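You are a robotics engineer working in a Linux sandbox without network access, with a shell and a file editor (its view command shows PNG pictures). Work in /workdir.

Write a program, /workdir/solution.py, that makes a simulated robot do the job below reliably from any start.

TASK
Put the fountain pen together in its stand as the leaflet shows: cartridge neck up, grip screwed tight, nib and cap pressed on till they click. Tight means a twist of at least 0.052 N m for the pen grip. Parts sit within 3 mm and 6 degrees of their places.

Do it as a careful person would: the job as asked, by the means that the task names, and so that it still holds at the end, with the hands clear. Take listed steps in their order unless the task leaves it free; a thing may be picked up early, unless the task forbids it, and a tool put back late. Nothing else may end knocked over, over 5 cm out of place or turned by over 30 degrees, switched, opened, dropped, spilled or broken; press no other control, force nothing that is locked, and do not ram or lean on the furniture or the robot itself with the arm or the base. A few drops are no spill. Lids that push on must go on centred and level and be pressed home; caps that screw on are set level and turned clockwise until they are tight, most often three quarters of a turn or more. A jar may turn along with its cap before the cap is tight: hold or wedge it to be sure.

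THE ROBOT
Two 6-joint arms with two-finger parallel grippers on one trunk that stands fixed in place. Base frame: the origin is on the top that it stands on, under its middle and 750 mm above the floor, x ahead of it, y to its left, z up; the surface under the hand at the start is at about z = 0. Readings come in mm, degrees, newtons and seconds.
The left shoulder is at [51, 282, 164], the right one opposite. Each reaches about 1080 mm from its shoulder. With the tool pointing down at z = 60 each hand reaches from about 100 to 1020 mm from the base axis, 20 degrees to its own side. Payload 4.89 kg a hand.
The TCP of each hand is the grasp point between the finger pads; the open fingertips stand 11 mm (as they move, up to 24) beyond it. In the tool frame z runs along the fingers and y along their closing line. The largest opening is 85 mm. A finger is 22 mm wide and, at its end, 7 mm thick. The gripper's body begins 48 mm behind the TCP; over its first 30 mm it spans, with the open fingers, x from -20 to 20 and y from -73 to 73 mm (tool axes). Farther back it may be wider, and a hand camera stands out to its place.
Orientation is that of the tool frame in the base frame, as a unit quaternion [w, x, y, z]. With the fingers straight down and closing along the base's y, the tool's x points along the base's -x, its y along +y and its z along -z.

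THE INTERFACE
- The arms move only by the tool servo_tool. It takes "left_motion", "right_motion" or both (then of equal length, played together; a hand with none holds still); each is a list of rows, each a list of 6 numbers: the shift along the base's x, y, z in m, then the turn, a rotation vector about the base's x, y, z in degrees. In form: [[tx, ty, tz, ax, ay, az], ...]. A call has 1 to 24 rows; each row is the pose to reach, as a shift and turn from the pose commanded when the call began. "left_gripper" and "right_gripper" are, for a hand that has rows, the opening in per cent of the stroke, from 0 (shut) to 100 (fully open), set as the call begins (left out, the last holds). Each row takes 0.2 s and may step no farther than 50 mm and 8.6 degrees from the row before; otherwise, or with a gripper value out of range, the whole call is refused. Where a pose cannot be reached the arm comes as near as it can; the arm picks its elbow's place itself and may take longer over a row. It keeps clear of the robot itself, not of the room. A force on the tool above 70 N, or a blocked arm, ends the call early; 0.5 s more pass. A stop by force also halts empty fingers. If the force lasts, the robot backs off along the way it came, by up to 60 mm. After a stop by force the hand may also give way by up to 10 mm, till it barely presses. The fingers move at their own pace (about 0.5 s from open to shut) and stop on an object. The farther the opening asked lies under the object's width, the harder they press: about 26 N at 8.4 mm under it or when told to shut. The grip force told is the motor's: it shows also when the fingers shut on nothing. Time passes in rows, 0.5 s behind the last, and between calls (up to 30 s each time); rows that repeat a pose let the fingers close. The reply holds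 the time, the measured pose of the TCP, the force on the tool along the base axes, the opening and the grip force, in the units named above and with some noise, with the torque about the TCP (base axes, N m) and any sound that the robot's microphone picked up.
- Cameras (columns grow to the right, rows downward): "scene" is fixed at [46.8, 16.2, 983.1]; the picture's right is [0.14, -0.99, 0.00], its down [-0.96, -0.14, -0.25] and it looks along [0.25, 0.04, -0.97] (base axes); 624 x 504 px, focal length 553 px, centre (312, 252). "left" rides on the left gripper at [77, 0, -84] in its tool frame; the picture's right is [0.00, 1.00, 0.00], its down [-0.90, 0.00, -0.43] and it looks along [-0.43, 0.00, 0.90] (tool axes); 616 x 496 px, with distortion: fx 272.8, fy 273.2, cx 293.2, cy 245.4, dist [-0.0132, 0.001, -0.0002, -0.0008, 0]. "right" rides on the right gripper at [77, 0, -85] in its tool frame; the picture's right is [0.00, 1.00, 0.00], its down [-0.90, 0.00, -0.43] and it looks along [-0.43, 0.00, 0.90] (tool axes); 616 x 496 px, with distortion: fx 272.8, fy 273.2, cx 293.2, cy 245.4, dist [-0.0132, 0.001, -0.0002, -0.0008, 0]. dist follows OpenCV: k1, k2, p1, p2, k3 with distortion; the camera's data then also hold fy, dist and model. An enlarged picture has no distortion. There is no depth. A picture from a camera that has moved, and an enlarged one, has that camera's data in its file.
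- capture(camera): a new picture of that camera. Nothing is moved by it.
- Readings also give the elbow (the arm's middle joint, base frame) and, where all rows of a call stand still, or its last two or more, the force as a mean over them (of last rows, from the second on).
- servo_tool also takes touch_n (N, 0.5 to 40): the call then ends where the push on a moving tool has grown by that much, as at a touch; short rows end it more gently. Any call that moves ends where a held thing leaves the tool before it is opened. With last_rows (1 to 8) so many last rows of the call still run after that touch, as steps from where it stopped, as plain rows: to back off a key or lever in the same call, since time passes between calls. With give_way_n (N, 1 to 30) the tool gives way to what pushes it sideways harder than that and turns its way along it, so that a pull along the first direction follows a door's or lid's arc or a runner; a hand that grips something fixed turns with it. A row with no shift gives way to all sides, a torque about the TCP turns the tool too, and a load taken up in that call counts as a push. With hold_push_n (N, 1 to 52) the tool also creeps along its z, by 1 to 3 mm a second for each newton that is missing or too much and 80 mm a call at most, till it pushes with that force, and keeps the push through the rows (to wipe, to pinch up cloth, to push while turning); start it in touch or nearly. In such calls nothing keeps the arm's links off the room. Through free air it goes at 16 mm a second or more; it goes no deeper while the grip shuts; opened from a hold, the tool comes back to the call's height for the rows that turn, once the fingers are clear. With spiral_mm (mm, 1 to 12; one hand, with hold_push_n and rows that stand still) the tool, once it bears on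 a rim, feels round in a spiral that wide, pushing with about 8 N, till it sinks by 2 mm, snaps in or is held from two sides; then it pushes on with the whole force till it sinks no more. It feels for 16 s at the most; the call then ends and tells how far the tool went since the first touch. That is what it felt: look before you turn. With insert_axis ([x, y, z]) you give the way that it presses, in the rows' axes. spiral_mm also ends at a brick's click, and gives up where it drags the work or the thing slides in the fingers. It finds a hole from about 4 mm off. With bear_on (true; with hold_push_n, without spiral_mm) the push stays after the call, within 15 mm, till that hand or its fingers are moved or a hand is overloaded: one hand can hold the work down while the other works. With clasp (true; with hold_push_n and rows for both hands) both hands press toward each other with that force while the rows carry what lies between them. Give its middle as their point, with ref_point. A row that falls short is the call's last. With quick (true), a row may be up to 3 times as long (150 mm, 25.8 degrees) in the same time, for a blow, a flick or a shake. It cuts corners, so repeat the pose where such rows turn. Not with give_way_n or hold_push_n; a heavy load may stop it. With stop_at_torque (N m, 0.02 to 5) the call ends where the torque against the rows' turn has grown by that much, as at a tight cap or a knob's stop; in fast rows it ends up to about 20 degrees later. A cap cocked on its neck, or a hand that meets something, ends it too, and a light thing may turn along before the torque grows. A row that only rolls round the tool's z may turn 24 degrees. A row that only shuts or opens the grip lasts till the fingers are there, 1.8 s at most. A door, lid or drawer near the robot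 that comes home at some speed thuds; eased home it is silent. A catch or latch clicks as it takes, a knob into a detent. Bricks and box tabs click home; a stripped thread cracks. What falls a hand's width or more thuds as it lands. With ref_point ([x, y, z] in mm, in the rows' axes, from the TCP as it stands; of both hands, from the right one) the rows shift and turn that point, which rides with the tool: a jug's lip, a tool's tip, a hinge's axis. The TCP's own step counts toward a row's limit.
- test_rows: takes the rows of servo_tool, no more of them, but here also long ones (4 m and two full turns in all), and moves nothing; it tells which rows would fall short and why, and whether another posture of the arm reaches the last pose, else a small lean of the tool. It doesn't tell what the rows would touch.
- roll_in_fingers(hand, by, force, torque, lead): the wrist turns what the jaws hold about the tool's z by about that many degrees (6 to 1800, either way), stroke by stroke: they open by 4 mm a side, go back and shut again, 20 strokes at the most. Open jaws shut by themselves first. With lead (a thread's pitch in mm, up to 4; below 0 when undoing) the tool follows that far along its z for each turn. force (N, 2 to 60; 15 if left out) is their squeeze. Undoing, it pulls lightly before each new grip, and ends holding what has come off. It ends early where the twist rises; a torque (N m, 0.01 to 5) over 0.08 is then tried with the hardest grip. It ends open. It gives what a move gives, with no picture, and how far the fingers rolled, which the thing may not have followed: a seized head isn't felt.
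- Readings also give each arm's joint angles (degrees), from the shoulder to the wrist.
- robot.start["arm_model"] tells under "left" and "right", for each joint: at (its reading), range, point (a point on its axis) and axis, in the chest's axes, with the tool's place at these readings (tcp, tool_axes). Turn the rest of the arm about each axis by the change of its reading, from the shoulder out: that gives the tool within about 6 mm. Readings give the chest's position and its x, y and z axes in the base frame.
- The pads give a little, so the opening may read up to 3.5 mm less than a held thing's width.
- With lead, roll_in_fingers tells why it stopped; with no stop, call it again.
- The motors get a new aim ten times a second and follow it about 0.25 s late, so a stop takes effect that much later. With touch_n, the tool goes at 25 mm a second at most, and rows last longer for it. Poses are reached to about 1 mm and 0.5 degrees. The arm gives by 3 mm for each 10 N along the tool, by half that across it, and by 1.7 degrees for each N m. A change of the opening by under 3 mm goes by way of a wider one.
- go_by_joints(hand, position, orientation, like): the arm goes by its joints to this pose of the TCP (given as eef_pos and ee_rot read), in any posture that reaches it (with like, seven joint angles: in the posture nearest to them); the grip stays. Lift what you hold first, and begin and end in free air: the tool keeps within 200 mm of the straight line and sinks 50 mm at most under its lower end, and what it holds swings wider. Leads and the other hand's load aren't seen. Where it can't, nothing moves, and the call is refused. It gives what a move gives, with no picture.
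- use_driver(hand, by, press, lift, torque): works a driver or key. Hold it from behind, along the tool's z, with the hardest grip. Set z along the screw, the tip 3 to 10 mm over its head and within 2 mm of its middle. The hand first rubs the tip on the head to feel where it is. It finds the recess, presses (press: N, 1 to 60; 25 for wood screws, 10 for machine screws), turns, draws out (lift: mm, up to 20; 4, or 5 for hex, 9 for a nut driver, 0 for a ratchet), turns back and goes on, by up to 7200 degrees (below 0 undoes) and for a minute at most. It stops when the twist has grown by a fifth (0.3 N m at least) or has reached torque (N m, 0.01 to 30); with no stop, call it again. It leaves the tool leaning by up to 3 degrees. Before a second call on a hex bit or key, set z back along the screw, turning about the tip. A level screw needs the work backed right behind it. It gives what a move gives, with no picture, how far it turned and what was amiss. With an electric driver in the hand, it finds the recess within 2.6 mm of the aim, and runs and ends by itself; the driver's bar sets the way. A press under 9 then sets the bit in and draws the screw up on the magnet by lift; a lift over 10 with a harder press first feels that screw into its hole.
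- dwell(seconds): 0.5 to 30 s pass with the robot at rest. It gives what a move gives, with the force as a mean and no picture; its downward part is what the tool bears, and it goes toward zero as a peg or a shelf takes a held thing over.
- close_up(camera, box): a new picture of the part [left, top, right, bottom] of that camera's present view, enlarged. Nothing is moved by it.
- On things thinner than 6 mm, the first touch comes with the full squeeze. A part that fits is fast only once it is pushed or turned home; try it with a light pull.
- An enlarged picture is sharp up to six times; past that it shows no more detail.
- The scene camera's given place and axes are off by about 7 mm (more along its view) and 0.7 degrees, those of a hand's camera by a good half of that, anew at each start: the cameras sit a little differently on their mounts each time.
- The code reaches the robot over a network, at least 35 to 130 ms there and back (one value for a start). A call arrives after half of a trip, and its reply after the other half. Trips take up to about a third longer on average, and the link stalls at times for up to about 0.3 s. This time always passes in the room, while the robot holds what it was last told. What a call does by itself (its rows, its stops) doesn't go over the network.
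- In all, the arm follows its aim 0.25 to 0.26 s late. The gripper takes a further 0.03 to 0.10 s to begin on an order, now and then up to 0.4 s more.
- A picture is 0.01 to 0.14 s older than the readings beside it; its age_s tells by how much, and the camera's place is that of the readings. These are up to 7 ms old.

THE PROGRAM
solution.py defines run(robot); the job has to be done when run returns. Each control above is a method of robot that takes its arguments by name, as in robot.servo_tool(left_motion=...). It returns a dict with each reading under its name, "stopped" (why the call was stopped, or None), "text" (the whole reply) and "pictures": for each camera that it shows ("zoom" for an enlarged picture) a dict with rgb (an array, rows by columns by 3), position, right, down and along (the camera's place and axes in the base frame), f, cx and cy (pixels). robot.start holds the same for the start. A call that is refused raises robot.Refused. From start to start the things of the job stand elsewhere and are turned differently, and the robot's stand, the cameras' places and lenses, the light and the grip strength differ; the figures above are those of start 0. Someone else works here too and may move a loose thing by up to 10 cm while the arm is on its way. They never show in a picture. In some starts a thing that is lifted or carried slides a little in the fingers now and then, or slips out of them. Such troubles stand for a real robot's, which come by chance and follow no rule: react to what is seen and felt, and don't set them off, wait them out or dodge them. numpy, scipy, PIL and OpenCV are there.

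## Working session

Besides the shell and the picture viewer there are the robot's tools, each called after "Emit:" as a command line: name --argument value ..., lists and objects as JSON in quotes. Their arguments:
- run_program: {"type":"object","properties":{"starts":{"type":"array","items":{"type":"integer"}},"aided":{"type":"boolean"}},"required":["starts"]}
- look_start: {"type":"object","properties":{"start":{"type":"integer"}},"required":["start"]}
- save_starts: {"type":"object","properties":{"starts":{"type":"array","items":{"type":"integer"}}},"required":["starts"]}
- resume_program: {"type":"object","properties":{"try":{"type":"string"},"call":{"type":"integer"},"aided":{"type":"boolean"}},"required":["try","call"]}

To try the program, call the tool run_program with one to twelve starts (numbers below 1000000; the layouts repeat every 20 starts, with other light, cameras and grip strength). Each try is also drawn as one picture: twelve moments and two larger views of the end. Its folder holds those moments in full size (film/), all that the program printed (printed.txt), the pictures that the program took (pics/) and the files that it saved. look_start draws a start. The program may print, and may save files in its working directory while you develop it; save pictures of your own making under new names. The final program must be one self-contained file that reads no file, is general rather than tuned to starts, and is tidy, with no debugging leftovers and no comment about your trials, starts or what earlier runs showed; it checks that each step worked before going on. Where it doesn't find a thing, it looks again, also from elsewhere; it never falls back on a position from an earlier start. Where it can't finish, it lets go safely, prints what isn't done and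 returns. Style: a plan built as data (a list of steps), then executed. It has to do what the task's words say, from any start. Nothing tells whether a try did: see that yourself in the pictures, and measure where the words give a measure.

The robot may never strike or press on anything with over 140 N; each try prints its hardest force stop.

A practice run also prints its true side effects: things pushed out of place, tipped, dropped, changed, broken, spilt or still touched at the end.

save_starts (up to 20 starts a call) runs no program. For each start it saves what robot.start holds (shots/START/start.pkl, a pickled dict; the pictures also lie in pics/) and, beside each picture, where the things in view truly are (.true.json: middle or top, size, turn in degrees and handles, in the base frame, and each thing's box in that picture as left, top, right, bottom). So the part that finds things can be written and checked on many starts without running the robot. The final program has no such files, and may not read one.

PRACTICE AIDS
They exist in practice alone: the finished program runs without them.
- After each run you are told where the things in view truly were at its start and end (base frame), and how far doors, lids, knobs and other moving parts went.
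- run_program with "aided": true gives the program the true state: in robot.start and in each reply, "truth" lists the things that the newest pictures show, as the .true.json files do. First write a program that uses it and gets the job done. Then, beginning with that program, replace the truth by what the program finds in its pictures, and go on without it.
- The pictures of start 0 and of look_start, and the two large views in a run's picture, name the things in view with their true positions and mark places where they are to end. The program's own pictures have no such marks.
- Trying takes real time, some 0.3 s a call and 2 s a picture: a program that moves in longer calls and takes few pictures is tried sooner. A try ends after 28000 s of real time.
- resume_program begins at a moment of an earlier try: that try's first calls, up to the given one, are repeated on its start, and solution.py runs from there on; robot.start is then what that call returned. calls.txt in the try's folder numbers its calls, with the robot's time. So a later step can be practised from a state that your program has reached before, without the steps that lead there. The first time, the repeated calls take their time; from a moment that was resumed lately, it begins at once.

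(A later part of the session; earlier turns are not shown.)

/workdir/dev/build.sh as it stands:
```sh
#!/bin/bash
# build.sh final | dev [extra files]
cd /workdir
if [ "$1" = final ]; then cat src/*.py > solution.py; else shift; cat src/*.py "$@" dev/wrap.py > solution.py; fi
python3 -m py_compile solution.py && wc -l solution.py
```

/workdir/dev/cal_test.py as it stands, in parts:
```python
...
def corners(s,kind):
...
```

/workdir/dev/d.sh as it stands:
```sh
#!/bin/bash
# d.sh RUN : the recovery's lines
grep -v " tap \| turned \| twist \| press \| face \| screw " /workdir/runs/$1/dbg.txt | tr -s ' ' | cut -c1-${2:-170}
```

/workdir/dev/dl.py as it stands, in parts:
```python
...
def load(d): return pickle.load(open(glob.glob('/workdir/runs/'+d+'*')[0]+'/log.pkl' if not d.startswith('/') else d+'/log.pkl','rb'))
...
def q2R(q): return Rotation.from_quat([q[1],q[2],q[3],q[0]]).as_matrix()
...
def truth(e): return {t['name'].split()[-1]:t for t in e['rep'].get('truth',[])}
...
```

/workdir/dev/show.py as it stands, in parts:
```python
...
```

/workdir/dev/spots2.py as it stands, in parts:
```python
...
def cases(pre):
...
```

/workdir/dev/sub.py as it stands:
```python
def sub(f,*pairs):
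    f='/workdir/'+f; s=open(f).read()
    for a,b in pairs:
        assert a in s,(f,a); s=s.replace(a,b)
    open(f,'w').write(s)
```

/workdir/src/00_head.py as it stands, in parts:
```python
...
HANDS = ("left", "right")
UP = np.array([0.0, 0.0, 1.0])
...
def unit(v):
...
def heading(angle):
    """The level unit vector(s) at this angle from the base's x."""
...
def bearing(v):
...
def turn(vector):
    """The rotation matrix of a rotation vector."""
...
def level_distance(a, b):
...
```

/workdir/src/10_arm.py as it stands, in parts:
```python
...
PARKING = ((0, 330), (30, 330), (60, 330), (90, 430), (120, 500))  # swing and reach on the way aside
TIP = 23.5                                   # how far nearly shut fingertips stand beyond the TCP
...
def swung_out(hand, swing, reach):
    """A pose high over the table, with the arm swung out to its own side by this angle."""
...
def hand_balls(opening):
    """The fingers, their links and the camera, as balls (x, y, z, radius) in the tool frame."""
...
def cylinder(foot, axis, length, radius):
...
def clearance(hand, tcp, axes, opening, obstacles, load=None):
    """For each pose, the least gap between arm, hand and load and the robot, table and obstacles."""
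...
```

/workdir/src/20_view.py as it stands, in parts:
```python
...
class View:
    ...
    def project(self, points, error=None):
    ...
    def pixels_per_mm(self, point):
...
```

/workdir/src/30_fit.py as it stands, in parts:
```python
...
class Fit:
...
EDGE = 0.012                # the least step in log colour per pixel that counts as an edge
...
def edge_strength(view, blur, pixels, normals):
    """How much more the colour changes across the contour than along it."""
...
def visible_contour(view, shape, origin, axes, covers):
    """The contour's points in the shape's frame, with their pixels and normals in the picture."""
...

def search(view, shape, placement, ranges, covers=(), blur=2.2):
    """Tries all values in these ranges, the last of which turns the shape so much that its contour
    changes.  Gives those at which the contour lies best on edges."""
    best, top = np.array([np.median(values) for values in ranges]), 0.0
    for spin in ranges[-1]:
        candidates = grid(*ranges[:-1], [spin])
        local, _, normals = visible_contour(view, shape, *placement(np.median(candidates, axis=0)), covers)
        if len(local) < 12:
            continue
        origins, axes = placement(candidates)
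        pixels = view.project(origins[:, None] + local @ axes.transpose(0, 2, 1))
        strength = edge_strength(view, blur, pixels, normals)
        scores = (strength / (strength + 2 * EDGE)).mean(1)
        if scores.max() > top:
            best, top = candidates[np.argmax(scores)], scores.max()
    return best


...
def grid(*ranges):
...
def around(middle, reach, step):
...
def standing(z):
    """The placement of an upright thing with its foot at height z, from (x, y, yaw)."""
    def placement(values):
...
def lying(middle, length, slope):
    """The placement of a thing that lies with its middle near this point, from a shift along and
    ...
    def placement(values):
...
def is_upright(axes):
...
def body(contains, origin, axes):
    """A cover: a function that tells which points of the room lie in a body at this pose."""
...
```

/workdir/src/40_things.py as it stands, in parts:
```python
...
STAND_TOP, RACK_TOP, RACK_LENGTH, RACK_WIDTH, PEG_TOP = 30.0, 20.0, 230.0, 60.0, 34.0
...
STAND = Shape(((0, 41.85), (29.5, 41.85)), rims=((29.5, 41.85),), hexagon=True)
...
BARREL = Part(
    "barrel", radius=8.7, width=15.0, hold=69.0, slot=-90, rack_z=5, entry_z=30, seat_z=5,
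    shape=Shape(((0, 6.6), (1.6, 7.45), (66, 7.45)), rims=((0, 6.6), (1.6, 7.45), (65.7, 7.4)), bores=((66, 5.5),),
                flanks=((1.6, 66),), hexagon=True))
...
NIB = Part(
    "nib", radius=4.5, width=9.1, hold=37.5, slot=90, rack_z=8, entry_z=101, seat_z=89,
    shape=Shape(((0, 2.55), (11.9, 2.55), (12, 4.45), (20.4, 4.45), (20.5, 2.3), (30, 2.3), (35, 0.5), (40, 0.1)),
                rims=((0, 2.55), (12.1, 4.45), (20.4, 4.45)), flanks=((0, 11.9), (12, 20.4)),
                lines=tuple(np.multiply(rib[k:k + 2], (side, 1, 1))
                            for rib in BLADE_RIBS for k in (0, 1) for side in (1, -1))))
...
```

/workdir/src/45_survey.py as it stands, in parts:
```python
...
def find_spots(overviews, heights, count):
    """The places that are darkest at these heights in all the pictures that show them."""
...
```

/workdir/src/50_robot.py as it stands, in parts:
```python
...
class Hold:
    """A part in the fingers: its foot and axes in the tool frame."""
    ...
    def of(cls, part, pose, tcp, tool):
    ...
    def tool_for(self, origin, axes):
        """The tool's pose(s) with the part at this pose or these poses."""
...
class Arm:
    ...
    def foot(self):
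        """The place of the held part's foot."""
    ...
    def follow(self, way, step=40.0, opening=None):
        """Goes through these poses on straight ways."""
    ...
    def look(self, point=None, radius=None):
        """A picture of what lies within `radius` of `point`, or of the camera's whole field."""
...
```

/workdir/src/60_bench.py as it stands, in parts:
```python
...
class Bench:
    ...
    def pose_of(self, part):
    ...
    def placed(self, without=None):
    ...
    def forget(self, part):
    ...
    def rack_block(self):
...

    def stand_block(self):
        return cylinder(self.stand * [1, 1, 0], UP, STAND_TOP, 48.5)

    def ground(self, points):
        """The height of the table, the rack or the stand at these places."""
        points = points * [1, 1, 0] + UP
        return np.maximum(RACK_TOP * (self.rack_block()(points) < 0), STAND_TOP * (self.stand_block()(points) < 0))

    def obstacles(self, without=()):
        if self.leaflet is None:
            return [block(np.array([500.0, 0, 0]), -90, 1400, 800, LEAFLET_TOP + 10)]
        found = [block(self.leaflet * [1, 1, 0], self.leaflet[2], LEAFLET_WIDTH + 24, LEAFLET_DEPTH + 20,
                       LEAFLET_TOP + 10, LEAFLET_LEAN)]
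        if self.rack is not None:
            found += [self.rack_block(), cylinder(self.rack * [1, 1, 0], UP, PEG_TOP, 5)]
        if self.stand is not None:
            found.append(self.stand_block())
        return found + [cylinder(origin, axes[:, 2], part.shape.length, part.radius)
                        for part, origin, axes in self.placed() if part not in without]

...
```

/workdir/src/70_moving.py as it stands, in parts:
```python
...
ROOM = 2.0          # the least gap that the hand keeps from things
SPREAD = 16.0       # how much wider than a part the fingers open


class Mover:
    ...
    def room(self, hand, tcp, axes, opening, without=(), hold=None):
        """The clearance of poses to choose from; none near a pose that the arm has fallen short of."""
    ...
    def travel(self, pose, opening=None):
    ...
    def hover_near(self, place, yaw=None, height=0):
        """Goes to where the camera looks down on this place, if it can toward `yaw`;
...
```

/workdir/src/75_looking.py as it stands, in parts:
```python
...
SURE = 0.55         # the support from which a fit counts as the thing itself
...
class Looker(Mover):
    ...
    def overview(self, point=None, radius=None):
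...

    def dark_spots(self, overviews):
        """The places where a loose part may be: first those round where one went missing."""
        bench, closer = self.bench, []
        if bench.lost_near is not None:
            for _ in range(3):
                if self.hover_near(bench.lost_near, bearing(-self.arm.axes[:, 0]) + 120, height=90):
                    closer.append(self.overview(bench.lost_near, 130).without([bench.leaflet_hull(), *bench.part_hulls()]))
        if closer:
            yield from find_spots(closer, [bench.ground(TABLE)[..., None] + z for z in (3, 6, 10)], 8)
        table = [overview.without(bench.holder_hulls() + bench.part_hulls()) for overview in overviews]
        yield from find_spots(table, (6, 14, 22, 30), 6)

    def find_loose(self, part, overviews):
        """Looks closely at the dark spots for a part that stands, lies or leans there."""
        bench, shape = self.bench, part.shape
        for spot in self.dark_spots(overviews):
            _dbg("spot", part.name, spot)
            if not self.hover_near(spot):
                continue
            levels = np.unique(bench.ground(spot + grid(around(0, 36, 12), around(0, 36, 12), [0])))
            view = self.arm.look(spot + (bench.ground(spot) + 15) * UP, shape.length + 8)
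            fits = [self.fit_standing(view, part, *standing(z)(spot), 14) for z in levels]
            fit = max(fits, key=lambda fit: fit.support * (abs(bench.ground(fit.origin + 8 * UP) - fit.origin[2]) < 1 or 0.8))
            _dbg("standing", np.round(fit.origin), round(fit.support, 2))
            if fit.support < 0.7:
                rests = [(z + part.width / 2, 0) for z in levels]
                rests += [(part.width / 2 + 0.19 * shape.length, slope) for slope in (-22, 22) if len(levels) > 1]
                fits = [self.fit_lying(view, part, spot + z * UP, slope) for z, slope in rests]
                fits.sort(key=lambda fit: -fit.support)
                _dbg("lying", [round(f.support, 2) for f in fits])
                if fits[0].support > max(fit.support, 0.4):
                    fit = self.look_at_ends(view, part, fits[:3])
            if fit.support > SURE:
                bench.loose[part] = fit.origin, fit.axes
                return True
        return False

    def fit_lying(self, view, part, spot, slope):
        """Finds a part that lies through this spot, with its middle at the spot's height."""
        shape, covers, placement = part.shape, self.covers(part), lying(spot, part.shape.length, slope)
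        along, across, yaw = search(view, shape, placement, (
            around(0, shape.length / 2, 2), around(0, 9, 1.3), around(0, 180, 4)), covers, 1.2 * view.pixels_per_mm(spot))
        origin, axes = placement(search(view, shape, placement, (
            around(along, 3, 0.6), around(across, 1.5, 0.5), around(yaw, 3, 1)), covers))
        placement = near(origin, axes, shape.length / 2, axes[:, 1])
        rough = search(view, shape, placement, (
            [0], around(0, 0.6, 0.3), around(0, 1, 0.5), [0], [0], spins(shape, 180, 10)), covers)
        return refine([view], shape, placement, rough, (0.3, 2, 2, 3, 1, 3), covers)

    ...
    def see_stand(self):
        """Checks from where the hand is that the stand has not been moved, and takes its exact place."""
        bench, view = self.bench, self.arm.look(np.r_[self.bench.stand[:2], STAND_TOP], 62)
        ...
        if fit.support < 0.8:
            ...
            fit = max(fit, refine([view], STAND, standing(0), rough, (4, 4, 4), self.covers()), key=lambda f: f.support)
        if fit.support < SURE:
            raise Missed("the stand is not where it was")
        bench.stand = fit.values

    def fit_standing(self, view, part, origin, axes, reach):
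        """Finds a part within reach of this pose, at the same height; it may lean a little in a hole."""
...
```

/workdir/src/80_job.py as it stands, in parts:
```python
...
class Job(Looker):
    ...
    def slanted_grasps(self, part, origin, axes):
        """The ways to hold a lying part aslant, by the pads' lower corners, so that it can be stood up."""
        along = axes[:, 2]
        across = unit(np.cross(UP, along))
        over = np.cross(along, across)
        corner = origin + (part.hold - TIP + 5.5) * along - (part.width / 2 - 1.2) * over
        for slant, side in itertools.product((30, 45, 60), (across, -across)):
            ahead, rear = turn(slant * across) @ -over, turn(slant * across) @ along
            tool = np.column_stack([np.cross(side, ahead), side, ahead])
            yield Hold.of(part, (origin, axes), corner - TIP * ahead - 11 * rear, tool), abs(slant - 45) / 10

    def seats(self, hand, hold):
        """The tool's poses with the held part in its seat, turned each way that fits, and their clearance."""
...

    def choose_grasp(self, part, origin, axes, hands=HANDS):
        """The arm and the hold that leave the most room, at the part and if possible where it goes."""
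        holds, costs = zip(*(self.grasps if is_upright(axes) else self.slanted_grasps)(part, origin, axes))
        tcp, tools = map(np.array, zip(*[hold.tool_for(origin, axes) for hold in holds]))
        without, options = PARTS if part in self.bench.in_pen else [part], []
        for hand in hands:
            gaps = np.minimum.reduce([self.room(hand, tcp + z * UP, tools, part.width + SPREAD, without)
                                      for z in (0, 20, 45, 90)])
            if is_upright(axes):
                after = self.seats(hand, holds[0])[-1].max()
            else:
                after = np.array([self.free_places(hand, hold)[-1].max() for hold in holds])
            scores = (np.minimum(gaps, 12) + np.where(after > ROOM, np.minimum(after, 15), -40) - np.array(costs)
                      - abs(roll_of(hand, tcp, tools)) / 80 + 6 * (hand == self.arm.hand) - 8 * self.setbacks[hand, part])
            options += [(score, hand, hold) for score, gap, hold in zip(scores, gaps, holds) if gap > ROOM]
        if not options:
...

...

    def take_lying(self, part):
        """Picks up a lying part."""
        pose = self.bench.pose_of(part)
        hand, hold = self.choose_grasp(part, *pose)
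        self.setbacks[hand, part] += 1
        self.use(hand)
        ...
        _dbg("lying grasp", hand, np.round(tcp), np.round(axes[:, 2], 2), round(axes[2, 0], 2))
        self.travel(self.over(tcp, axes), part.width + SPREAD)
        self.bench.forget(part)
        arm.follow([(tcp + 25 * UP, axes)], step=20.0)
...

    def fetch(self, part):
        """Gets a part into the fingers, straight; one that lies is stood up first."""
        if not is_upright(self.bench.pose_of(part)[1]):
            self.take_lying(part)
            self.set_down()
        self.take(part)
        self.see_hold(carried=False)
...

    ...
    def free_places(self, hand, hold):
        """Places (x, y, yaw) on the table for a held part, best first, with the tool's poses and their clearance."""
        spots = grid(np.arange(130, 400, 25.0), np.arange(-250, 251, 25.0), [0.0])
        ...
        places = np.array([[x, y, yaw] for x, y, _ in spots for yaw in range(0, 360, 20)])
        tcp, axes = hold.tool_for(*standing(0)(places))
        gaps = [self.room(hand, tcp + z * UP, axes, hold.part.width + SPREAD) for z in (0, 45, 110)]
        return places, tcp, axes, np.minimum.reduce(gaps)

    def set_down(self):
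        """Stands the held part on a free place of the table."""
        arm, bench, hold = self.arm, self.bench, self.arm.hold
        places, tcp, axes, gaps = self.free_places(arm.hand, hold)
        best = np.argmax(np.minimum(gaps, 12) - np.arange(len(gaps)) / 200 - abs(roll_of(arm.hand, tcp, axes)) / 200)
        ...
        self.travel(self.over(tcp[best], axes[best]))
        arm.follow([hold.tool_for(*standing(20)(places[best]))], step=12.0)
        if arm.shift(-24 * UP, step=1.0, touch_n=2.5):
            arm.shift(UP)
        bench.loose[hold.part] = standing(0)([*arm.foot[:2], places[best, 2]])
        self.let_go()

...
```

```bash
cd /workdir && cp -r src dev/src_w4 && python3 - <<'E'
import re,glob
exec(open('dev/sub.py').read())
sub('src/30_fit.py',('''def search(view, shape, placement, ranges, covers=(), blur=2.2):''','''def search(views, shape, placement, ranges, covers=(), blur=2.2):'''),
('''        local, _, normals = visible_contour(view, shape, *placement(np.median(candidates, axis=0)), covers)
        if len(local) < 12:
            continue
        origins, axes = placement(candidates)
        pixels = view.project(origins[:, None] + local @ axes.transpose(0, 2, 1))
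        strength = edge_strength(view, blur, pixels, normals)
        scores = (strength / (strength + 2 * EDGE)).mean(1)
''','''        (origins, axes), scores = placement(candidates), np.zeros(len(candidates))
        for view in views:
            local, _, normals = visible_contour(view, shape, *placement(np.median(candidates, axis=0)), covers)
            if len(local) >= 12:
                pixels = view.project(origins[:, None] + local @ axes.transpose(0, 2, 1))
                strength = edge_strength(view, blur, pixels, normals)
                scores += (strength / (strength + 2 * EDGE)).mean(1)
'''))
for f in ('src/45_survey.py','src/75_looking.py'):
    s=open(f).read(); s=s.replace('search(view,','search([view],'); open(f,'w').write(s)
sub('src/60_bench.py',('''    def stand_block(self):
        return cylinder(self.stand * [1, 1, 0], UP, STAND_TOP, 48.5)

''',''),
('''        return np.maximum(RACK_TOP * (self.rack_block()(points) < 0), STAND_TOP * (self.stand_block()(points) < 0))
''','''        on_stand = body(STAND.contains, *standing(0)(self.stand))(points)
        return np.maximum(RACK_TOP * (self.rack_block()(points) < 0), STAND_TOP * on_stand)

    def levels(self, place, reach):
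        """The heights of the ground within reach of a place."""
        return np.unique(self.ground(place + grid(around(0, reach, reach / 3), around(0, reach, reach / 3), [0])))
'''),
('found.append(self.stand_block())','found.append(cylinder(self.stand * [1, 1, 0], UP, STAND_TOP, 48.5))'))
sub('src/75_looking.py',
('''    def dark_spots(self, overviews):''','''    def likely_spots(self, part, overviews):'''),
('''        if closer:
            yield from find_spots(''','''        if closer:
            x, y, _ = bench.lost_near
            yield search([overview.view for overview in closer], part.shape, lambda at: standing(bench.ground(at))(at),
                         (around(x, 100, 1), around(y, 100, 1), [0]), blur=1.5)
            yield from find_spots('''),
('''        """Looks closely at the dark spots for a part that stands, lies or leans there."""''','''        """Looks closely at the likely spots for a part that stands, lies or leans there."""'''),
('''        for spot in self.dark_spots(overviews):
            _dbg("spot", part.name, spot)
            if not self.hover_near(spot):
                continue
            levels = np.unique(bench.ground(spot + grid(around(0, 36, 12), around(0, 36, 12), [0])))
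            view = self.arm.look(spot + (bench.ground(spot) + 15) * UP, shape.length + 8)
            fits = [self.fit_standing(view, part, *standing(z)(spot), 14) for z in levels]
            fit = max(fits, key=lambda fit: fit.support * (abs(bench.ground(fit.origin + 8 * UP) - fit.origin[2]) < 1 or 0.8))
            _dbg("standing", np.round(fit.origin), round(fit.support, 2))
            if fit.support < 0.7:
                rests''','''        for spot in self.likely_spots(part, overviews):
            _dbg("spot", part.name, spot)
            beside = [bearing(origin - spot) for _, origin, _ in bench.placed() if level_distance(origin, spot) < 50]
            if not self.hover_near(spot, *beside[:1]):
                continue
            view = self.arm.look(spot + (bench.ground(spot) + 15) * UP, shape.length + 8)
            fits = [self.fit_standing(view, part, *standing(z)(spot), 14) for z in bench.levels(spot, 12)]
            for fit in fits:
                fit.support *= min(abs(bench.levels(fit.origin, 3) - fit.origin[2])) < 2
            fit = max(fits, key=lambda fit: fit.support)
            _dbg("standing", np.round(fit.origin), round(fit.support, 2))
            if fit.support < 0.7:
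                levels = bench.levels(spot, 36)
                rests'''),
('''        if fit.support < SURE:
            return None
        bench.in_pen''','''        if fit.support < SURE or fit.values[2] < -2.4:
            return None
        bench.in_pen'''))
sub('src/80_job.py',
('''        """The ways to hold a lying part aslant, by the pads' lower corners, so that it can be stood up."""
        along = axes[:, 2]
        across = unit(np.cross(UP, along))
        over = np.cross(along, across)
        corner = origin + (part.hold - TIP + 5.5) * along - (part.width / 2 - 1.2) * over
        for slant, side in itertools.product((30, 45, 60), (across, -across)):
            ahead, rear = turn(slant * across) @ -over, turn(slant * across) @ along
            tool = np.column_stack([np.cross(side, ahead), side, ahead])
            yield Hold.of(part, (origin, axes), corner - TIP * ahead - 11 * rear, tool), abs(slant - 45) / 10
''','''        """The ways to hold a part that lies, or stands close by another, by the pads' corners.
        Held aslant it can be stood up; held straight across it can only be laid down elsewhere."""
        along = axes[:, 2]
        if is_upright(axes):
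            sides, slants = heading(bearing(axes[:, 0]) + np.arange(0, 360, 60)), {45: 2, 60: 0}
        else:
            sides, slants = [unit(np.cross(UP, along))], {0: 30, 30: 1.5, 45: 0, 60: 1.5}
        for across, (slant, cost), way in itertools.product(sides, slants.items(), (1, -1)):
            over = np.cross(along, across)
            corner = origin + (part.hold - TIP + 5.5) * along - (part.width / 2 - 1.2) * over
            ahead, rear = turn(slant * across) @ -over, turn(slant * across) @ along
            tool = np.column_stack([np.cross(way * across, ahead), way * across, ahead])
            yield Hold.of(part, (origin, axes), corner - TIP * ahead - 11 * rear, tool), cost
'''),
('''    def choose_grasp(self, part, origin, axes, hands=HANDS):
        """The arm and the hold that leave the most room, at the part and if possible where it goes."""
        holds, costs = zip(*(self.grasps if is_upright(axes) else self.slanted_grasps)(part, origin, axes))
''','''    def choose_grasp(self, part, origin, axes, hands=HANDS, aslant=False):
        """The arm and the hold that leave the most room, at the part and if possible where it goes."""
        holds, costs = zip(*(self.slanted_grasps if aslant else self.grasps)(part, origin, axes))
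'''),
('''            if is_upright(axes):
                after = self.seats(hand, holds[0])[-1].max()
            else:
                after = np.array([self.free_places(hand, hold)[-1].max() for hold in holds])
''','''            if aslant:
                after = np.array([self.free_places(hand, hold)[-1].max() if gap > ROOM else 0
                                  for hold, gap in zip(holds, gaps)])
            else:
                after = self.seats(hand, holds[0])[-1].max()
'''),
('''    def take_lying(self, part):
        """Picks up a lying part."""
        pose = self.bench.pose_of(part)
        hand, hold = self.choose_grasp(part, *pose)
''','''    def take_aslant(self, part):
        pose = self.bench.pose_of(part)
        hand, hold = self.choose_grasp(part, *pose, aslant=True)
'''),
('''    def fetch(self, part):
        """Gets a part into the fingers, straight; one that lies is stood up first."""
        if not is_upright(self.bench.pose_of(part)[1]):
            self.take_lying(part)
            self.set_down()
''','''    def stands_free(self, part):
        origin, axes = self.bench.pose_of(part)
        with contextlib.suppress(Missed):
            return is_upright(axes) and bool(self.choose_grasp(part, origin, axes))
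        return False

    def fetch(self, part):
        """Gets a part into the fingers, straight; one that lies or is hemmed in is first stood on a free place."""
        for _ in range(3):
            if part in self.bench.loose and not self.stands_free(part):
                self.take_aslant(part)
                self.set_down()
'''),
('''        """Places (x, y, yaw) on the table for a held part, best first, with the tool's poses and their clearance."""''',
'''        """The tool's poses with the held part on free places of the table, best first, and their clearance."""'''),
('''        tcp, axes = hold.tool_for(*standing(0)(places))
        gaps = [self.room(hand, tcp + z * UP, axes, hold.part.width + SPREAD) for z in (0, 45, 110)]
        return places, tcp, axes, np.minimum.reduce(gaps)
''','''        if abs(hold.axes[2, 2]) > 0.3:
            tcp, axes = hold.tool_for(*standing(0)(places))
        else:
            tcp, axes = standing(TIP + 1)(places)
            axes = axes @ turn([0, 180, 0])
        gaps = [self.room(hand, tcp + z * UP, axes, hold.part.width + SPREAD) for z in (0, 45, 110)]
        return tcp, axes, np.minimum.reduce(gaps)
'''),
('''        """Stands the held part on a free place of the table."""''','''        """Puts the held part on a free place of the table."""'''),
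('places, tcp, axes, gaps = self.free_places','tcp, axes, gaps = self.free_places'),
('arm.follow([hold.tool_for(*standing(20)(places[best]))], step=12.0)','arm.follow([(tcp[best] + 20 * UP, axes[best])], step=12.0)'),
('''        bench.loose[hold.part] = standing(0)([*arm.foot[:2], places[best, 2]])
''','''        bench.loose[hold.part] = hold.pose(np.r_[arm.tcp[:2], tcp[best, 2]], axes[best])
'''))
E
cat > /tmp/t.py <<'E'
exec(open('/workdir/dev/spots2.py').read())
import time
class R:
    Refused=Exception
    def __init__(s): s.start=pickle.load(open(sorted(glob.glob('/workdir/shots/*/start.pkl'))[0],'rb'))
def _dbg(*a): pass
for d,part,t,b,grp in cases('025_start[38]'):
    if part not in (NIB,BARREL) or (part is BARREL and t['tilt']<30): continue
    j=Job(R()); j.bench=b; j.arm=j.arms['right']
    p,a=swung_out('left',*PARKING[-1]); q=Rotation.from_matrix(a).as_quat(); j.link.readings['left_eef_pos']=p; j.link.readings['left_ee_rot']=[q[3],*q[:3]]
    pose=lying(np.array(t['centre'],float),66,0)(np.array([0,0,bearing([-.31,-.95])])) if t['tilt']>30 else standing(20)([*t['centre'][:2],t['yaw']])
    b.loose[part]=pose; t0=time.time()
    print(d,j.stands_free(part))
    for hold,c in j.slanted_grasps(part,*pose):
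        tcp,ax=hold.tool_for(*pose)
        print(c,[round(min(j.room(h,(tcp+z*UP)[None],ax[None],part.width+SPREAD,[part])[0] for z in (0,20,45,90)),1) for h in HANDS],end=' | ')
    h,hold=j.choose_grasp(part,*pose,aslant=True); print(h,np.round(hold.tool_for(*pose)[1][:,2],2),time.time()-t0)
E
python3 /tmp/t.py | sed 's/np.float..//g'
```

```text
025_start3 True
2 [(5.8), (5.8)] | 2 [(5.8), (5.8)] | 0 [(10.5), (10.5)] | 0 [(10.5), (10.5)] | 2 [(-4.3), (-4.3)] | 2 [(-4.3), (-4.3)] | 0 [(-4.7), (-4.7)] | 0 [(-4.7), (-4.7)] | 2 [(-14.1), (-14.1)] | 2 [(-99.0), (-14.1)] | 0 [(-13.9), (-13.9)] | 0 [(-99.0), (-13.9)] | 2 [(-3.0), (-3.0)] | 2 [(-3.0), (-3.0)] | 0 [(-3.7), (-3.7)] | 0 [(-3.7), (-3.7)] | 2 [(-9.5), (-99.0)] | 2 [(-9.5), (-99.0)] | 0 [(-12.4), (-99.0)] | 0 [(-12.4), (-99.0)] | 2 [(-99.0), (2.9)] | 2 [(2.9), (2.9)] | 0 [(-99.0), (2.4)] | 0 [(2.4), (2.4)] | right [-0.49 -0.11 -0.87] 3.28714656829834
025_start3 True
2 [(5.8), (5.8)] | 2 [(5.8), (5.8)] | 0 [(10.5), (10.5)] | 0 [(10.5), (10.5)] | 2 [(-4.3), (-4.3)] | 2 [(-4.3), (-4.3)] | 0 [(-4.7), (-4.7)] | 0 [(-4.7), (-4.7)] | 2 [(-14.1), (-14.1)] | 2 [(-99.0), (-14.1)] | 0 [(-13.9), (-13.9)] | 0 [(-99.0), (-13.9)] | 2 [(-3.0), (-3.0)] | 2 [(-3.0), (-3.0)] | 0 [(-3.7), (-3.7)] | 0 [(-3.7), (-3.7)] | 2 [(-9.5), (-99.0)] | 2 [(-9.5), (-99.0)] | 0 [(-12.4), (-99.0)] | 0 [(-12.4), (-99.0)] | 2 [(-99.0), (2.9)] | 2 [(2.9), (2.9)] | 0 [(-99.0), (2.4)] | 0 [(2.4), (2.4)] | right [-0.49 -0.11 -0.87] 3.204432487487793
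025_start8 False
30 [(-9.9), (-99.0)] | 30 [(-9.9), (-9.9)] | 1.5 [(-7.8), (-99.0)] | 1.5 [(-58.8), (-58.8)] | 0 [(-38.2), (-99.0)] | 0 [(-53.6), (-53.6)] | 1.5 [(-61.7), (-99.0)] | 1.5 [(-61.7), (-61.7)] | Traceback (most recent call last):
  File "/tmp/t.py", line 17, in <module>
    h,hold=j.choose_grasp(part,*pose,aslant=True); print(h,np.round(hold.tool_for(*pose)[1][:,2],2),time.time()-t0)
           ~~~~~~~~~~~~~~^^^^^^^^^^^^^^^^^^^^^^^^
  File "/workdir/src/80_job.py", line 74, in choose_grasp
    raise Missed(f"there is no room to take hold of the {part.name}")
x.Missed: there is no room to take hold of the barrel
```

```bash
cd /workdir && python3 - <<'E'
exec(open('dev/sub.py').read())
sub('src/80_job.py',
('''        along = axes[:, 2]
        if is_upright(axes):
            sides, slants = heading(bearing(axes[:, 0]) + np.arange(0, 360, 60)), {45: 2, 60: 0}
        else:
            sides, slants = [unit(np.cross(UP, along))], {0: 30, 30: 1.5, 45: 0, 60: 1.5}
        for across, (slant, cost), way in itertools.product(sides, slants.items(), (1, -1)):
            over = np.cross(along, across)
            corner = origin + (part.hold - TIP + 5.5) * along - (part.width / 2 - 1.2) * over
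''','''        along = axes[:, 2]
        kinds = [(slant, part.hold - TIP + 5.5, abs(slant - 45) / 10) for slant in (30, 45, 60)]
        if is_upright(axes):
            sides = heading(bearing(axes[:, 0]) + np.arange(0, 360, 60))
        else:
            sides = [unit(np.cross(UP, along))]
            kinds += [(0, 11 + share * part.shape.length, 30) for share in (0.45, 0.15, 0.75)]
        for across, (slant, height, cost), way in itertools.product(sides, kinds, (1, -1)):
            over = np.cross(along, across)
            corner = origin + height * along - (part.width / 2 - 1.2) * over
'''))
E
python3 /tmp/t.py | sed 's/np.float..//g' | tail -2 | cut -c1-700; dev/d.sh 025_start6 200 | grep -A32 "DROP grip" | cut -c1-200
```

```text
025_start8 False
1.5 [(-7.8), (-99.0)] | 1.5 [(-58.8), (-58.8)] | 0.0 [(-38.2), (-99.0)] | 0.0 [(-53.6), (-53.6)] | 1.5 [(-61.7), (-99.0)] | 1.5 [(-61.7), (-61.7)] | 30 [(-10.6), (-99.0)] | 30 [(-10.6), (-10.6)] | 30 [(-3.8), (-99.0)] | 30 [(-3.8), (-3.8)] | 30 [(-6.9), (-99.0)] | 30 [(-9.5), (-9.5)] | 
#168 t300 DROP grip [139. 87. 106.]
#169 t301 TROUBLE (dropped)
#179 t318 see grip [-0.4 2.4 -0. -0. 0. 0. ] 0.1
#182 t321 height grip [-0. -0.4 -1.5 -0. -0. -0. ] 0.31
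#189 t339 spot grip [153. 114. 0.]
#191 t341 standing [142. 101. 0.] 0.21
#191 t341 lying [0.54]
#195 t353 ends 3 [(np.float64(0.41), [161.0, 137.0, 2.0], [-0.41, -0.9, 0.18]), (np.float64(0.18), [147.0, 105.0, 3.0], [0.37, 0.92, 0.15])]
#195 t353 bore [np.float64(1.13), np.float64(0.18)]
#195 t353 spot grip [168. -57. 0.]
#197 t358 standing [177. -60. 0.] 0.18
#197 t358 lying [0.31, 0.3, 0.25, 0.24]
#197 t358 spot grip [129. 12. 0.]
#199 t372 standing [132. 9. 0.] 0.26
#199 t372 lying [0.3, 0.29, 0.26, 0.23]
#199 t372 spot grip [165. 21. 0.]
#201 t387 standing [159. 34. 20.] 0.24
#201 t387 lying [0.34, 0.29, 0.23, 0.22]
#201 t387 spot grip [144. 39. 0.]
#203 t400 standing [156. 32. 0.] 0.28
#203 t400 lying [0.48, 0.45, 0.43, 0.22]
#208 t427 ends 3 [(np.float64(0.22), [123.0, 29.0, 10.0], [0.97, 0.06, -0.23]), (np.float64(0.13), [159.0, 30.0, 9.0], [-1.0, -0.0, -0.01]), (np.float64(0.2), [134.0, 42.0, 4.0], [-0.01, -0.91, 0.42])
#208 t427 bore [np.float64(-0.39), np.float64(0.28)]
#208 t427 spot grip [168. -24. 0.]
#210 t434 standing [172. -22. -0.] 0.06
#210 t434 lying [0.27, 0.22, 0.16, 0.14]
#210 t434 spot grip [117. 36. 0.]
#212 t446 standing [117. 18. 20.] 0.16
#212 t446 lying [0.23, 0.23, 0.22, 0.12]
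#212 t446 spot grip [141. 195. 0.]
#214 t461 standing [124. 194. 30.] 0.13
#214 t461 lying [0.4, 0.39, 0.2, 0.17]
#214 t461 spot grip [156. 111. 0.]Traceback (most recent call last):
  File "/tmp/t.py", line 17, in <module>
    h,hold=j.choose_grasp(part,*pose,aslant=True); print(h,np.round(hold.tool_for(*pose)[1][:,2],2),time.time()-t0)
           ~~~~~~~~~~~~~~^^^^^^^^^^^^^^^^^^^^^^^^
  File "/workdir/src/80_job.py", line 76, in choose_grasp
    raise Missed(f"there is no room to take hold of the {part.name}")
x.Missed: there is no room to take hold of the barrel
```

```bash
cd /workdir && dev/d.sh 025_start6 220 | grep -A200 "DROP grip" | grep -B200 "DROP nib" | sed 's/np.float..//g' | tail -n +33 | cut -c1-200 | grep -v "spot\|bore" | tail -32; python3 dev/show.py 025_start6 191-195 214-222 k=0.5 c=4
```

```text
#216 t475 standing [145. 103. 0.] 0.41
#216 t475 lying [0.65]
#220 t489 ends 3 [((0.76), [141.0, 95.0, 8.0], [0.43, 0.9, -0.08]), ((0.34), [156.0, 129.0, 7.0], [-0.39, -0.92, -0.01])]
#220 t489 lying grasp right [153. 120. 27.] [-0.24 -0.52 -0.82] 0.57
#225 t502 TROUBLE the fingers shut to 0.0 mm, which is not the grip's width
#237 t523 see grip [ 0.2 -1. -0. -0. 0. 0. ] 0.12
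#240 t526 height grip [-0. -0.1 -1.6 0. 0. -0. ] 0.29
#249 t546 standing [212. 55. 0.] 0.23
#249 t546 lying [0.7]
#254 t560 ends 3 [((0.78), [217.0, 41.0, 6.0], [-0.08, 1.0, -0.02]), ((0.34), [214.0, 79.0, 4.0], [0.09, -0.99, 0.05])]
#254 t560 lying grasp right [214. 75. 25.] [ 0.06 -0.72 -0.69] 0.72
#287 t638 see grip [ 2.5 0.2 -0. -0. -0.1 0.3] 0.85
#291 t643 see grip [-0.1 -0.4 -0. 0.1 -0.1 2.6] 0.77
#297 t648 hold grip [-0.1 0.1 -0. 0.4 0. 0. ] 0.82 [-0.1 0.1 -0. 0.4 0. 0. ] 0.82
#302 t655 see barrel [ 0.3 -0.3 0. -0.2 0. -2.5] 0.91
#303 t655 hold grip [ 0.8 -0.1 0. 0.1 0.1 0. ] 0.86 [ 0.8 -0.1 0. 0.1 0.2 0. ] 0.87
#436 t853 height grip [ 0. -0.3 0.3 0.1 -0. 0. ] 0.87
#438 t857 see nib [-0.6 1. 0. 0. -0. -2.6] 0.87
#442 t862 see nib [-0.4 -0. -0. -0.1 -0. 2.3] 0.9
#446 t866 hold nib [ 0.5 -0.5 0. 0.6 0. 0.6] 0.74 [ 0.5 -0.8 0. 0.4 -0. -6.5] 0.63
#449 t873 DROP nib [125. -39. 122.]
```

View /workdir/pics/a.png

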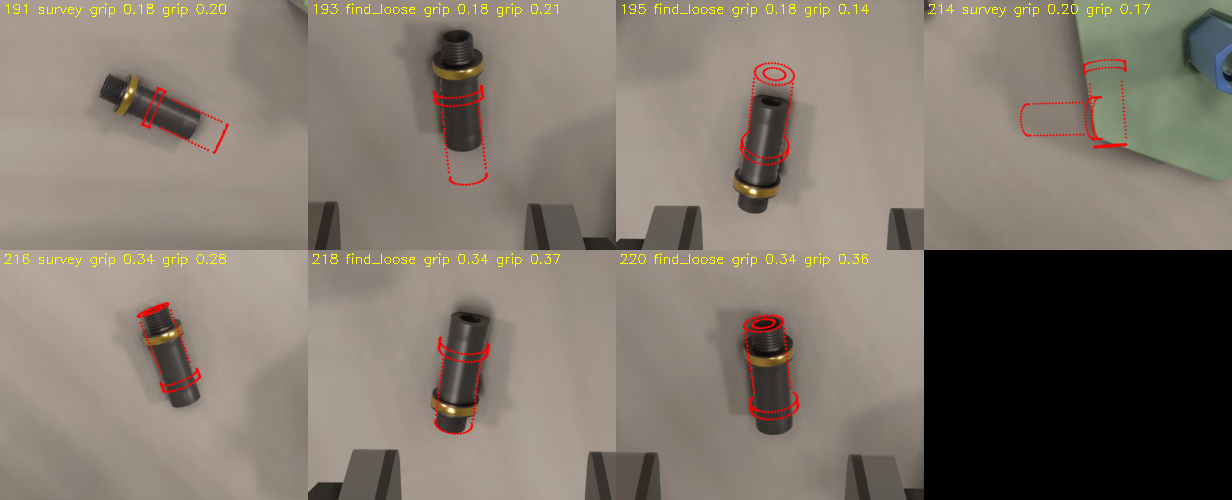

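```bash
cd /workdir && python3 - <<'E'
import sys
sys.argv=['x']
exec(open('/workdir/dev/dl.py').read())
L=load('025_start6')
for e in L:
    if 220<=e['n']<=228 or 254<=e['n']<=264:
        r=e['rep']; p=e['pose']['right']; R=q2R(p[1]); hb=hand_balls(p[2]); low=np.min(p[0][2]+hb[:,:3]@R[2]-hb[:,3])
        print(e['n'],e['stack'][-4:-1],p[0],np.round(R[:,2],2),p[2],round(low,1),r.get('right_contact_force'),r.get('right_finger_force'),(r.get('stopped') or '')[:50],[l for l in r['text'].splitlines() if l.startswith('heard')],truth(e).get('grip',{}).get('centre'))
E
ls runs/025_start6; grep -n "grip" runs/025_start6/printed.txt
```

```text
220 ['look_at_ends', 'look', 'picture'] [134.2, 75.4, 145.8] [-0.  0. -1.] 29.3 123.7 None None  [] [149.0, 112.0, 7.0]
221 ['travel', 'follow', 'play'] [152.3, 119.8, 120.5] [-0.24 -0.51 -0.82] 27.4 97.0 [0.2, -0.8, 0.1] 0.0  [] [149.0, 112.0, 7.0]
222 ['take_lying', 'follow', 'play'] [152.6, 121.4, 51.5] [-0.24 -0.52 -0.82] 27.4 28.0 [-0.3, 0.1, -0.1] 0.0  [] [215.0, 60.0, 7.0]
223 ['take_lying', 'shift', 'play'] [152.5, 120.1, 28.1] [-0.24 -0.52 -0.82] 27.4 4.6 [1.0, -0.8, -0.7] 0.0  [] [215.0, 60.0, 7.0]
224 ['settle', 'shift', 'play'] [152.8, 120.2, 27.1] [-0.24 -0.52 -0.82] 27.4 3.6 [-0.7, -0.8, -0.2] 0.1  [] [215.0, 60.0, 7.0]
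225 ['take_lying', 'close_on', 'play'] [152.8, 120.2, 27.0] [-0.24 -0.52 -0.82] 0.0 2.5 [-0.6, 0.2, -0.5] 31.0  [] [215.0, 60.0, 7.0]
226 ['let_go', 'set_opening', 'play'] [152.7, 120.1, 27.5] [-0.24 -0.52 -0.82] 16.0 3.4 [0.2, 0.1, -0.3] 0.1  [] [215.0, 60.0, 7.0]
227 ['rise', 'follow', 'play'] [153.1, 119.5, 57.5] [-0.24 -0.52 -0.82] 16.0 33.4 [0.0, -0.1, -0.6] 0.0  [] [215.0, 60.0, 7.0]
228 ['rise', 'follow', 'play'] [153.4, 118.5, 141.6] [-0.24 -0.51 -0.82] 16.0 117.4 [-0.1, 0.8, -0.5] 0.1  [] [215.0, 60.0, 7.0]
254 ['look_at_ends', 'look', 'picture'] [220.7, 21.7, 146.1] [-0.  0. -1.] 29.9 124.1 None None  [] [215.0, 60.0, 7.0]
255 ['travel', 'follow', 'play'] [213.2, 74.2, 119.2] [ 0.06 -0.72 -0.69] 28.1 97.0 [-0.3, -0.2, -0.2] 0.0  [] [215.0, 60.0, 7.0]
256 ['take_lying', 'follow', 'play'] [213.9, 74.7, 50.3] [ 0.05 -0.72 -0.69] 28.1 28.1 [-0.6, 0.1, -0.3] 0.1  [] [215.0, 60.0, 7.0]
257 ['take_lying', 'shift', 'play'] [214.7, 75.3, 26.4] [ 0.05 -0.72 -0.69] 28.1 4.2 [-0.4, 0.0, -0.4] 0.0  [] [215.0, 60.0, 7.0]
258 ['settle', 'shift', 'play'] [214.0, 74.6, 25.5] [ 0.05 -0.72 -0.69] 28.1 3.3 [0.6, -0.2, 0.0] 0.0  [] [215.0, 60.0, 7.0]
259 ['take_lying', 'close_on', 'play'] [213.9, 74.7, 25.5] [ 0.05 -0.72 -0.69] 11.8 2.5 [0.8, -0.7, -0.1] 37.6  [] [215.0, 60.0, 7.0]
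260 ['rise', 'follow', 'play'] [213.7, 74.4, 55.0] [ 0.05 -0.72 -0.69] 11.8 32.0 [0.0, 0.6, 0.6] 37.9  [] [215.0, 60.0, 37.0]
261 ['rise', 'follow', 'play'] [214.6, 75.0, 124.2] [ 0.05 -0.72 -0.69] 11.8 101.2 [-1.1, -0.7, 0.4] 37.4  [] [216.0, 61.0, 106.0]
262 ['travel', 'follow', 'play'] [256.9, -44.9, 129.8] [-0.08  0.7  -0.71] 11.8 106.7 [0.0, 0.0, 0.1] 38.1  [] [255.0, -26.0, 116.0]
263 ['set_down', 'follow', 'play'] [256.1, -45.5, 51.8] [-0.08  0.7  -0.71] 11.8 28.7 [0.1, -0.1, -0.5] 37.5  [] [254.0, -27.0, 38.0]
264 ['set_down', 'shift', 'play'] [256.9, -44.4, 33.0] [-0.08  0.7  -0.71] 11.8 9.9 [0.7, -0.6, 0.7] 37.9 stopped in row 22 (right hand): the force on the t [] [255.0, -26.0, 19.0]
calls.txt
dbg.txt
film
film.png
log.pkl
pics
printed.txt
solution.py
3:Trying to set the grip on the barrel: (dropped).
4:Trying to set the grip on the barrel: the fingers shut to 0.0 mm, which is not the grip's width.
5:Trying to set the nib into the grip: (dropped).
6:Trying to set the nib into the grip: the nib has slipped out of the fingers.
```

```bash
cd /workdir && python3 - <<'E'
exec(open('dev/sub.py').read())
sub('src/75_looking.py',
('''        along, across, yaw = search([view], shape, placement, (
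            around(0, shape.length / 2, 2), around(0, 9, 1.3), around(0, 180, 4)), covers, 1.2 * view.pixels_per_mm(spot))
        origin, axes = placement(search([view], shape, placement, (
            around(along, 3, 0.6), around(across, 1.5, 0.5), around(yaw, 3, 1)), covers))
''','''        _, across, yaw = search([view], shape, placement, (
            around(0, shape.length / 2, 2), around(0, 9, 1.3), around(0, 180, 4)), covers, 1.2 * view.pixels_per_mm(spot))
        placement = lying(spot + across * heading(yaw - 90), shape.length, slope)
        origin, axes = placement(search([view], shape, placement, (
            around(0, shape.length / 2, 0.7), around(0, 2, 0.5), np.r_[around(yaw, 3, 1), around(yaw + 180, 3, 1)]), covers))
'''))
sub('src/70_moving.py',('''SPREAD = 16.0       # how much wider than a part the fingers open
''','''SPREAD = 16.0       # how much wider than a part the fingers open,
TIGHT_SPREAD = 9.0  # and where there is little room
'''))
sub('src/80_job.py',
('''        for hand in hands:
            gaps = np.minimum.reduce([self.room(hand, tcp + z * UP, tools, part.width + SPREAD, without)
                                      for z in (0, 20, 45, 90)])
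''','''        opening, least = (part.width + TIGHT_SPREAD, -1) if aslant else (part.width + SPREAD, ROOM)
        for hand in hands:
            gaps = np.minimum.reduce([self.room(hand, tcp + z * UP, tools, opening, without) for z in (0, 20, 45, 90)])
'''),
('if gap > ROOM else 0','if gap > least else 0'),
('zip(scores, gaps, holds) if gap > ROOM]','zip(scores, gaps, holds) if gap > least]'),
('''        self.travel(self.over(tcp, axes), part.width + SPREAD)
        self.bench.forget(part)''','''        self.travel(self.over(tcp, axes), part.width + TIGHT_SPREAD)
        self.bench.forget(part)'''))
E
python3 /tmp/t.py | sed 's/np.float..//g' | tail -1 | cut -c1-700; dev/build.sh dev dev/x6.py
```

```text
1.5 [(-7.8), (-99.0)] | 1.5 [(-58.8), (-58.8)] | 0.0 [(-38.2), (-99.0)] | 0.0 [(-53.6), (-53.6)] | 1.5 [(-61.7), (-99.0)] | 1.5 [(-61.7), (-61.7)] | 30 [(-10.6), (-99.0)] | 30 [(-10.6), (-10.6)] | 30 [(-3.8), (-99.0)] | 30 [(-3.8), (-3.8)] | 30 [(-6.9), (-99.0)] | 30 [(-9.5), (-9.5)] | 
1860 solution.pyTraceback (most recent call last):
  File "/tmp/t.py", line 17, in <module>
    h,hold=j.choose_grasp(part,*pose,aslant=True); print(h,np.round(hold.tool_for(*pose)[1][:,2],2),time.time()-t0)
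           ~~~~~~~~~~~~~~^^^^^^^^^^^^^^^^^^^^^^^^
  File "/workdir/src/80_job.py", line 76, in choose_grasp
    raise Missed(f"there is no room to take hold of the {part.name}")
x.Missed: there is no room to take hold of the barrel
```

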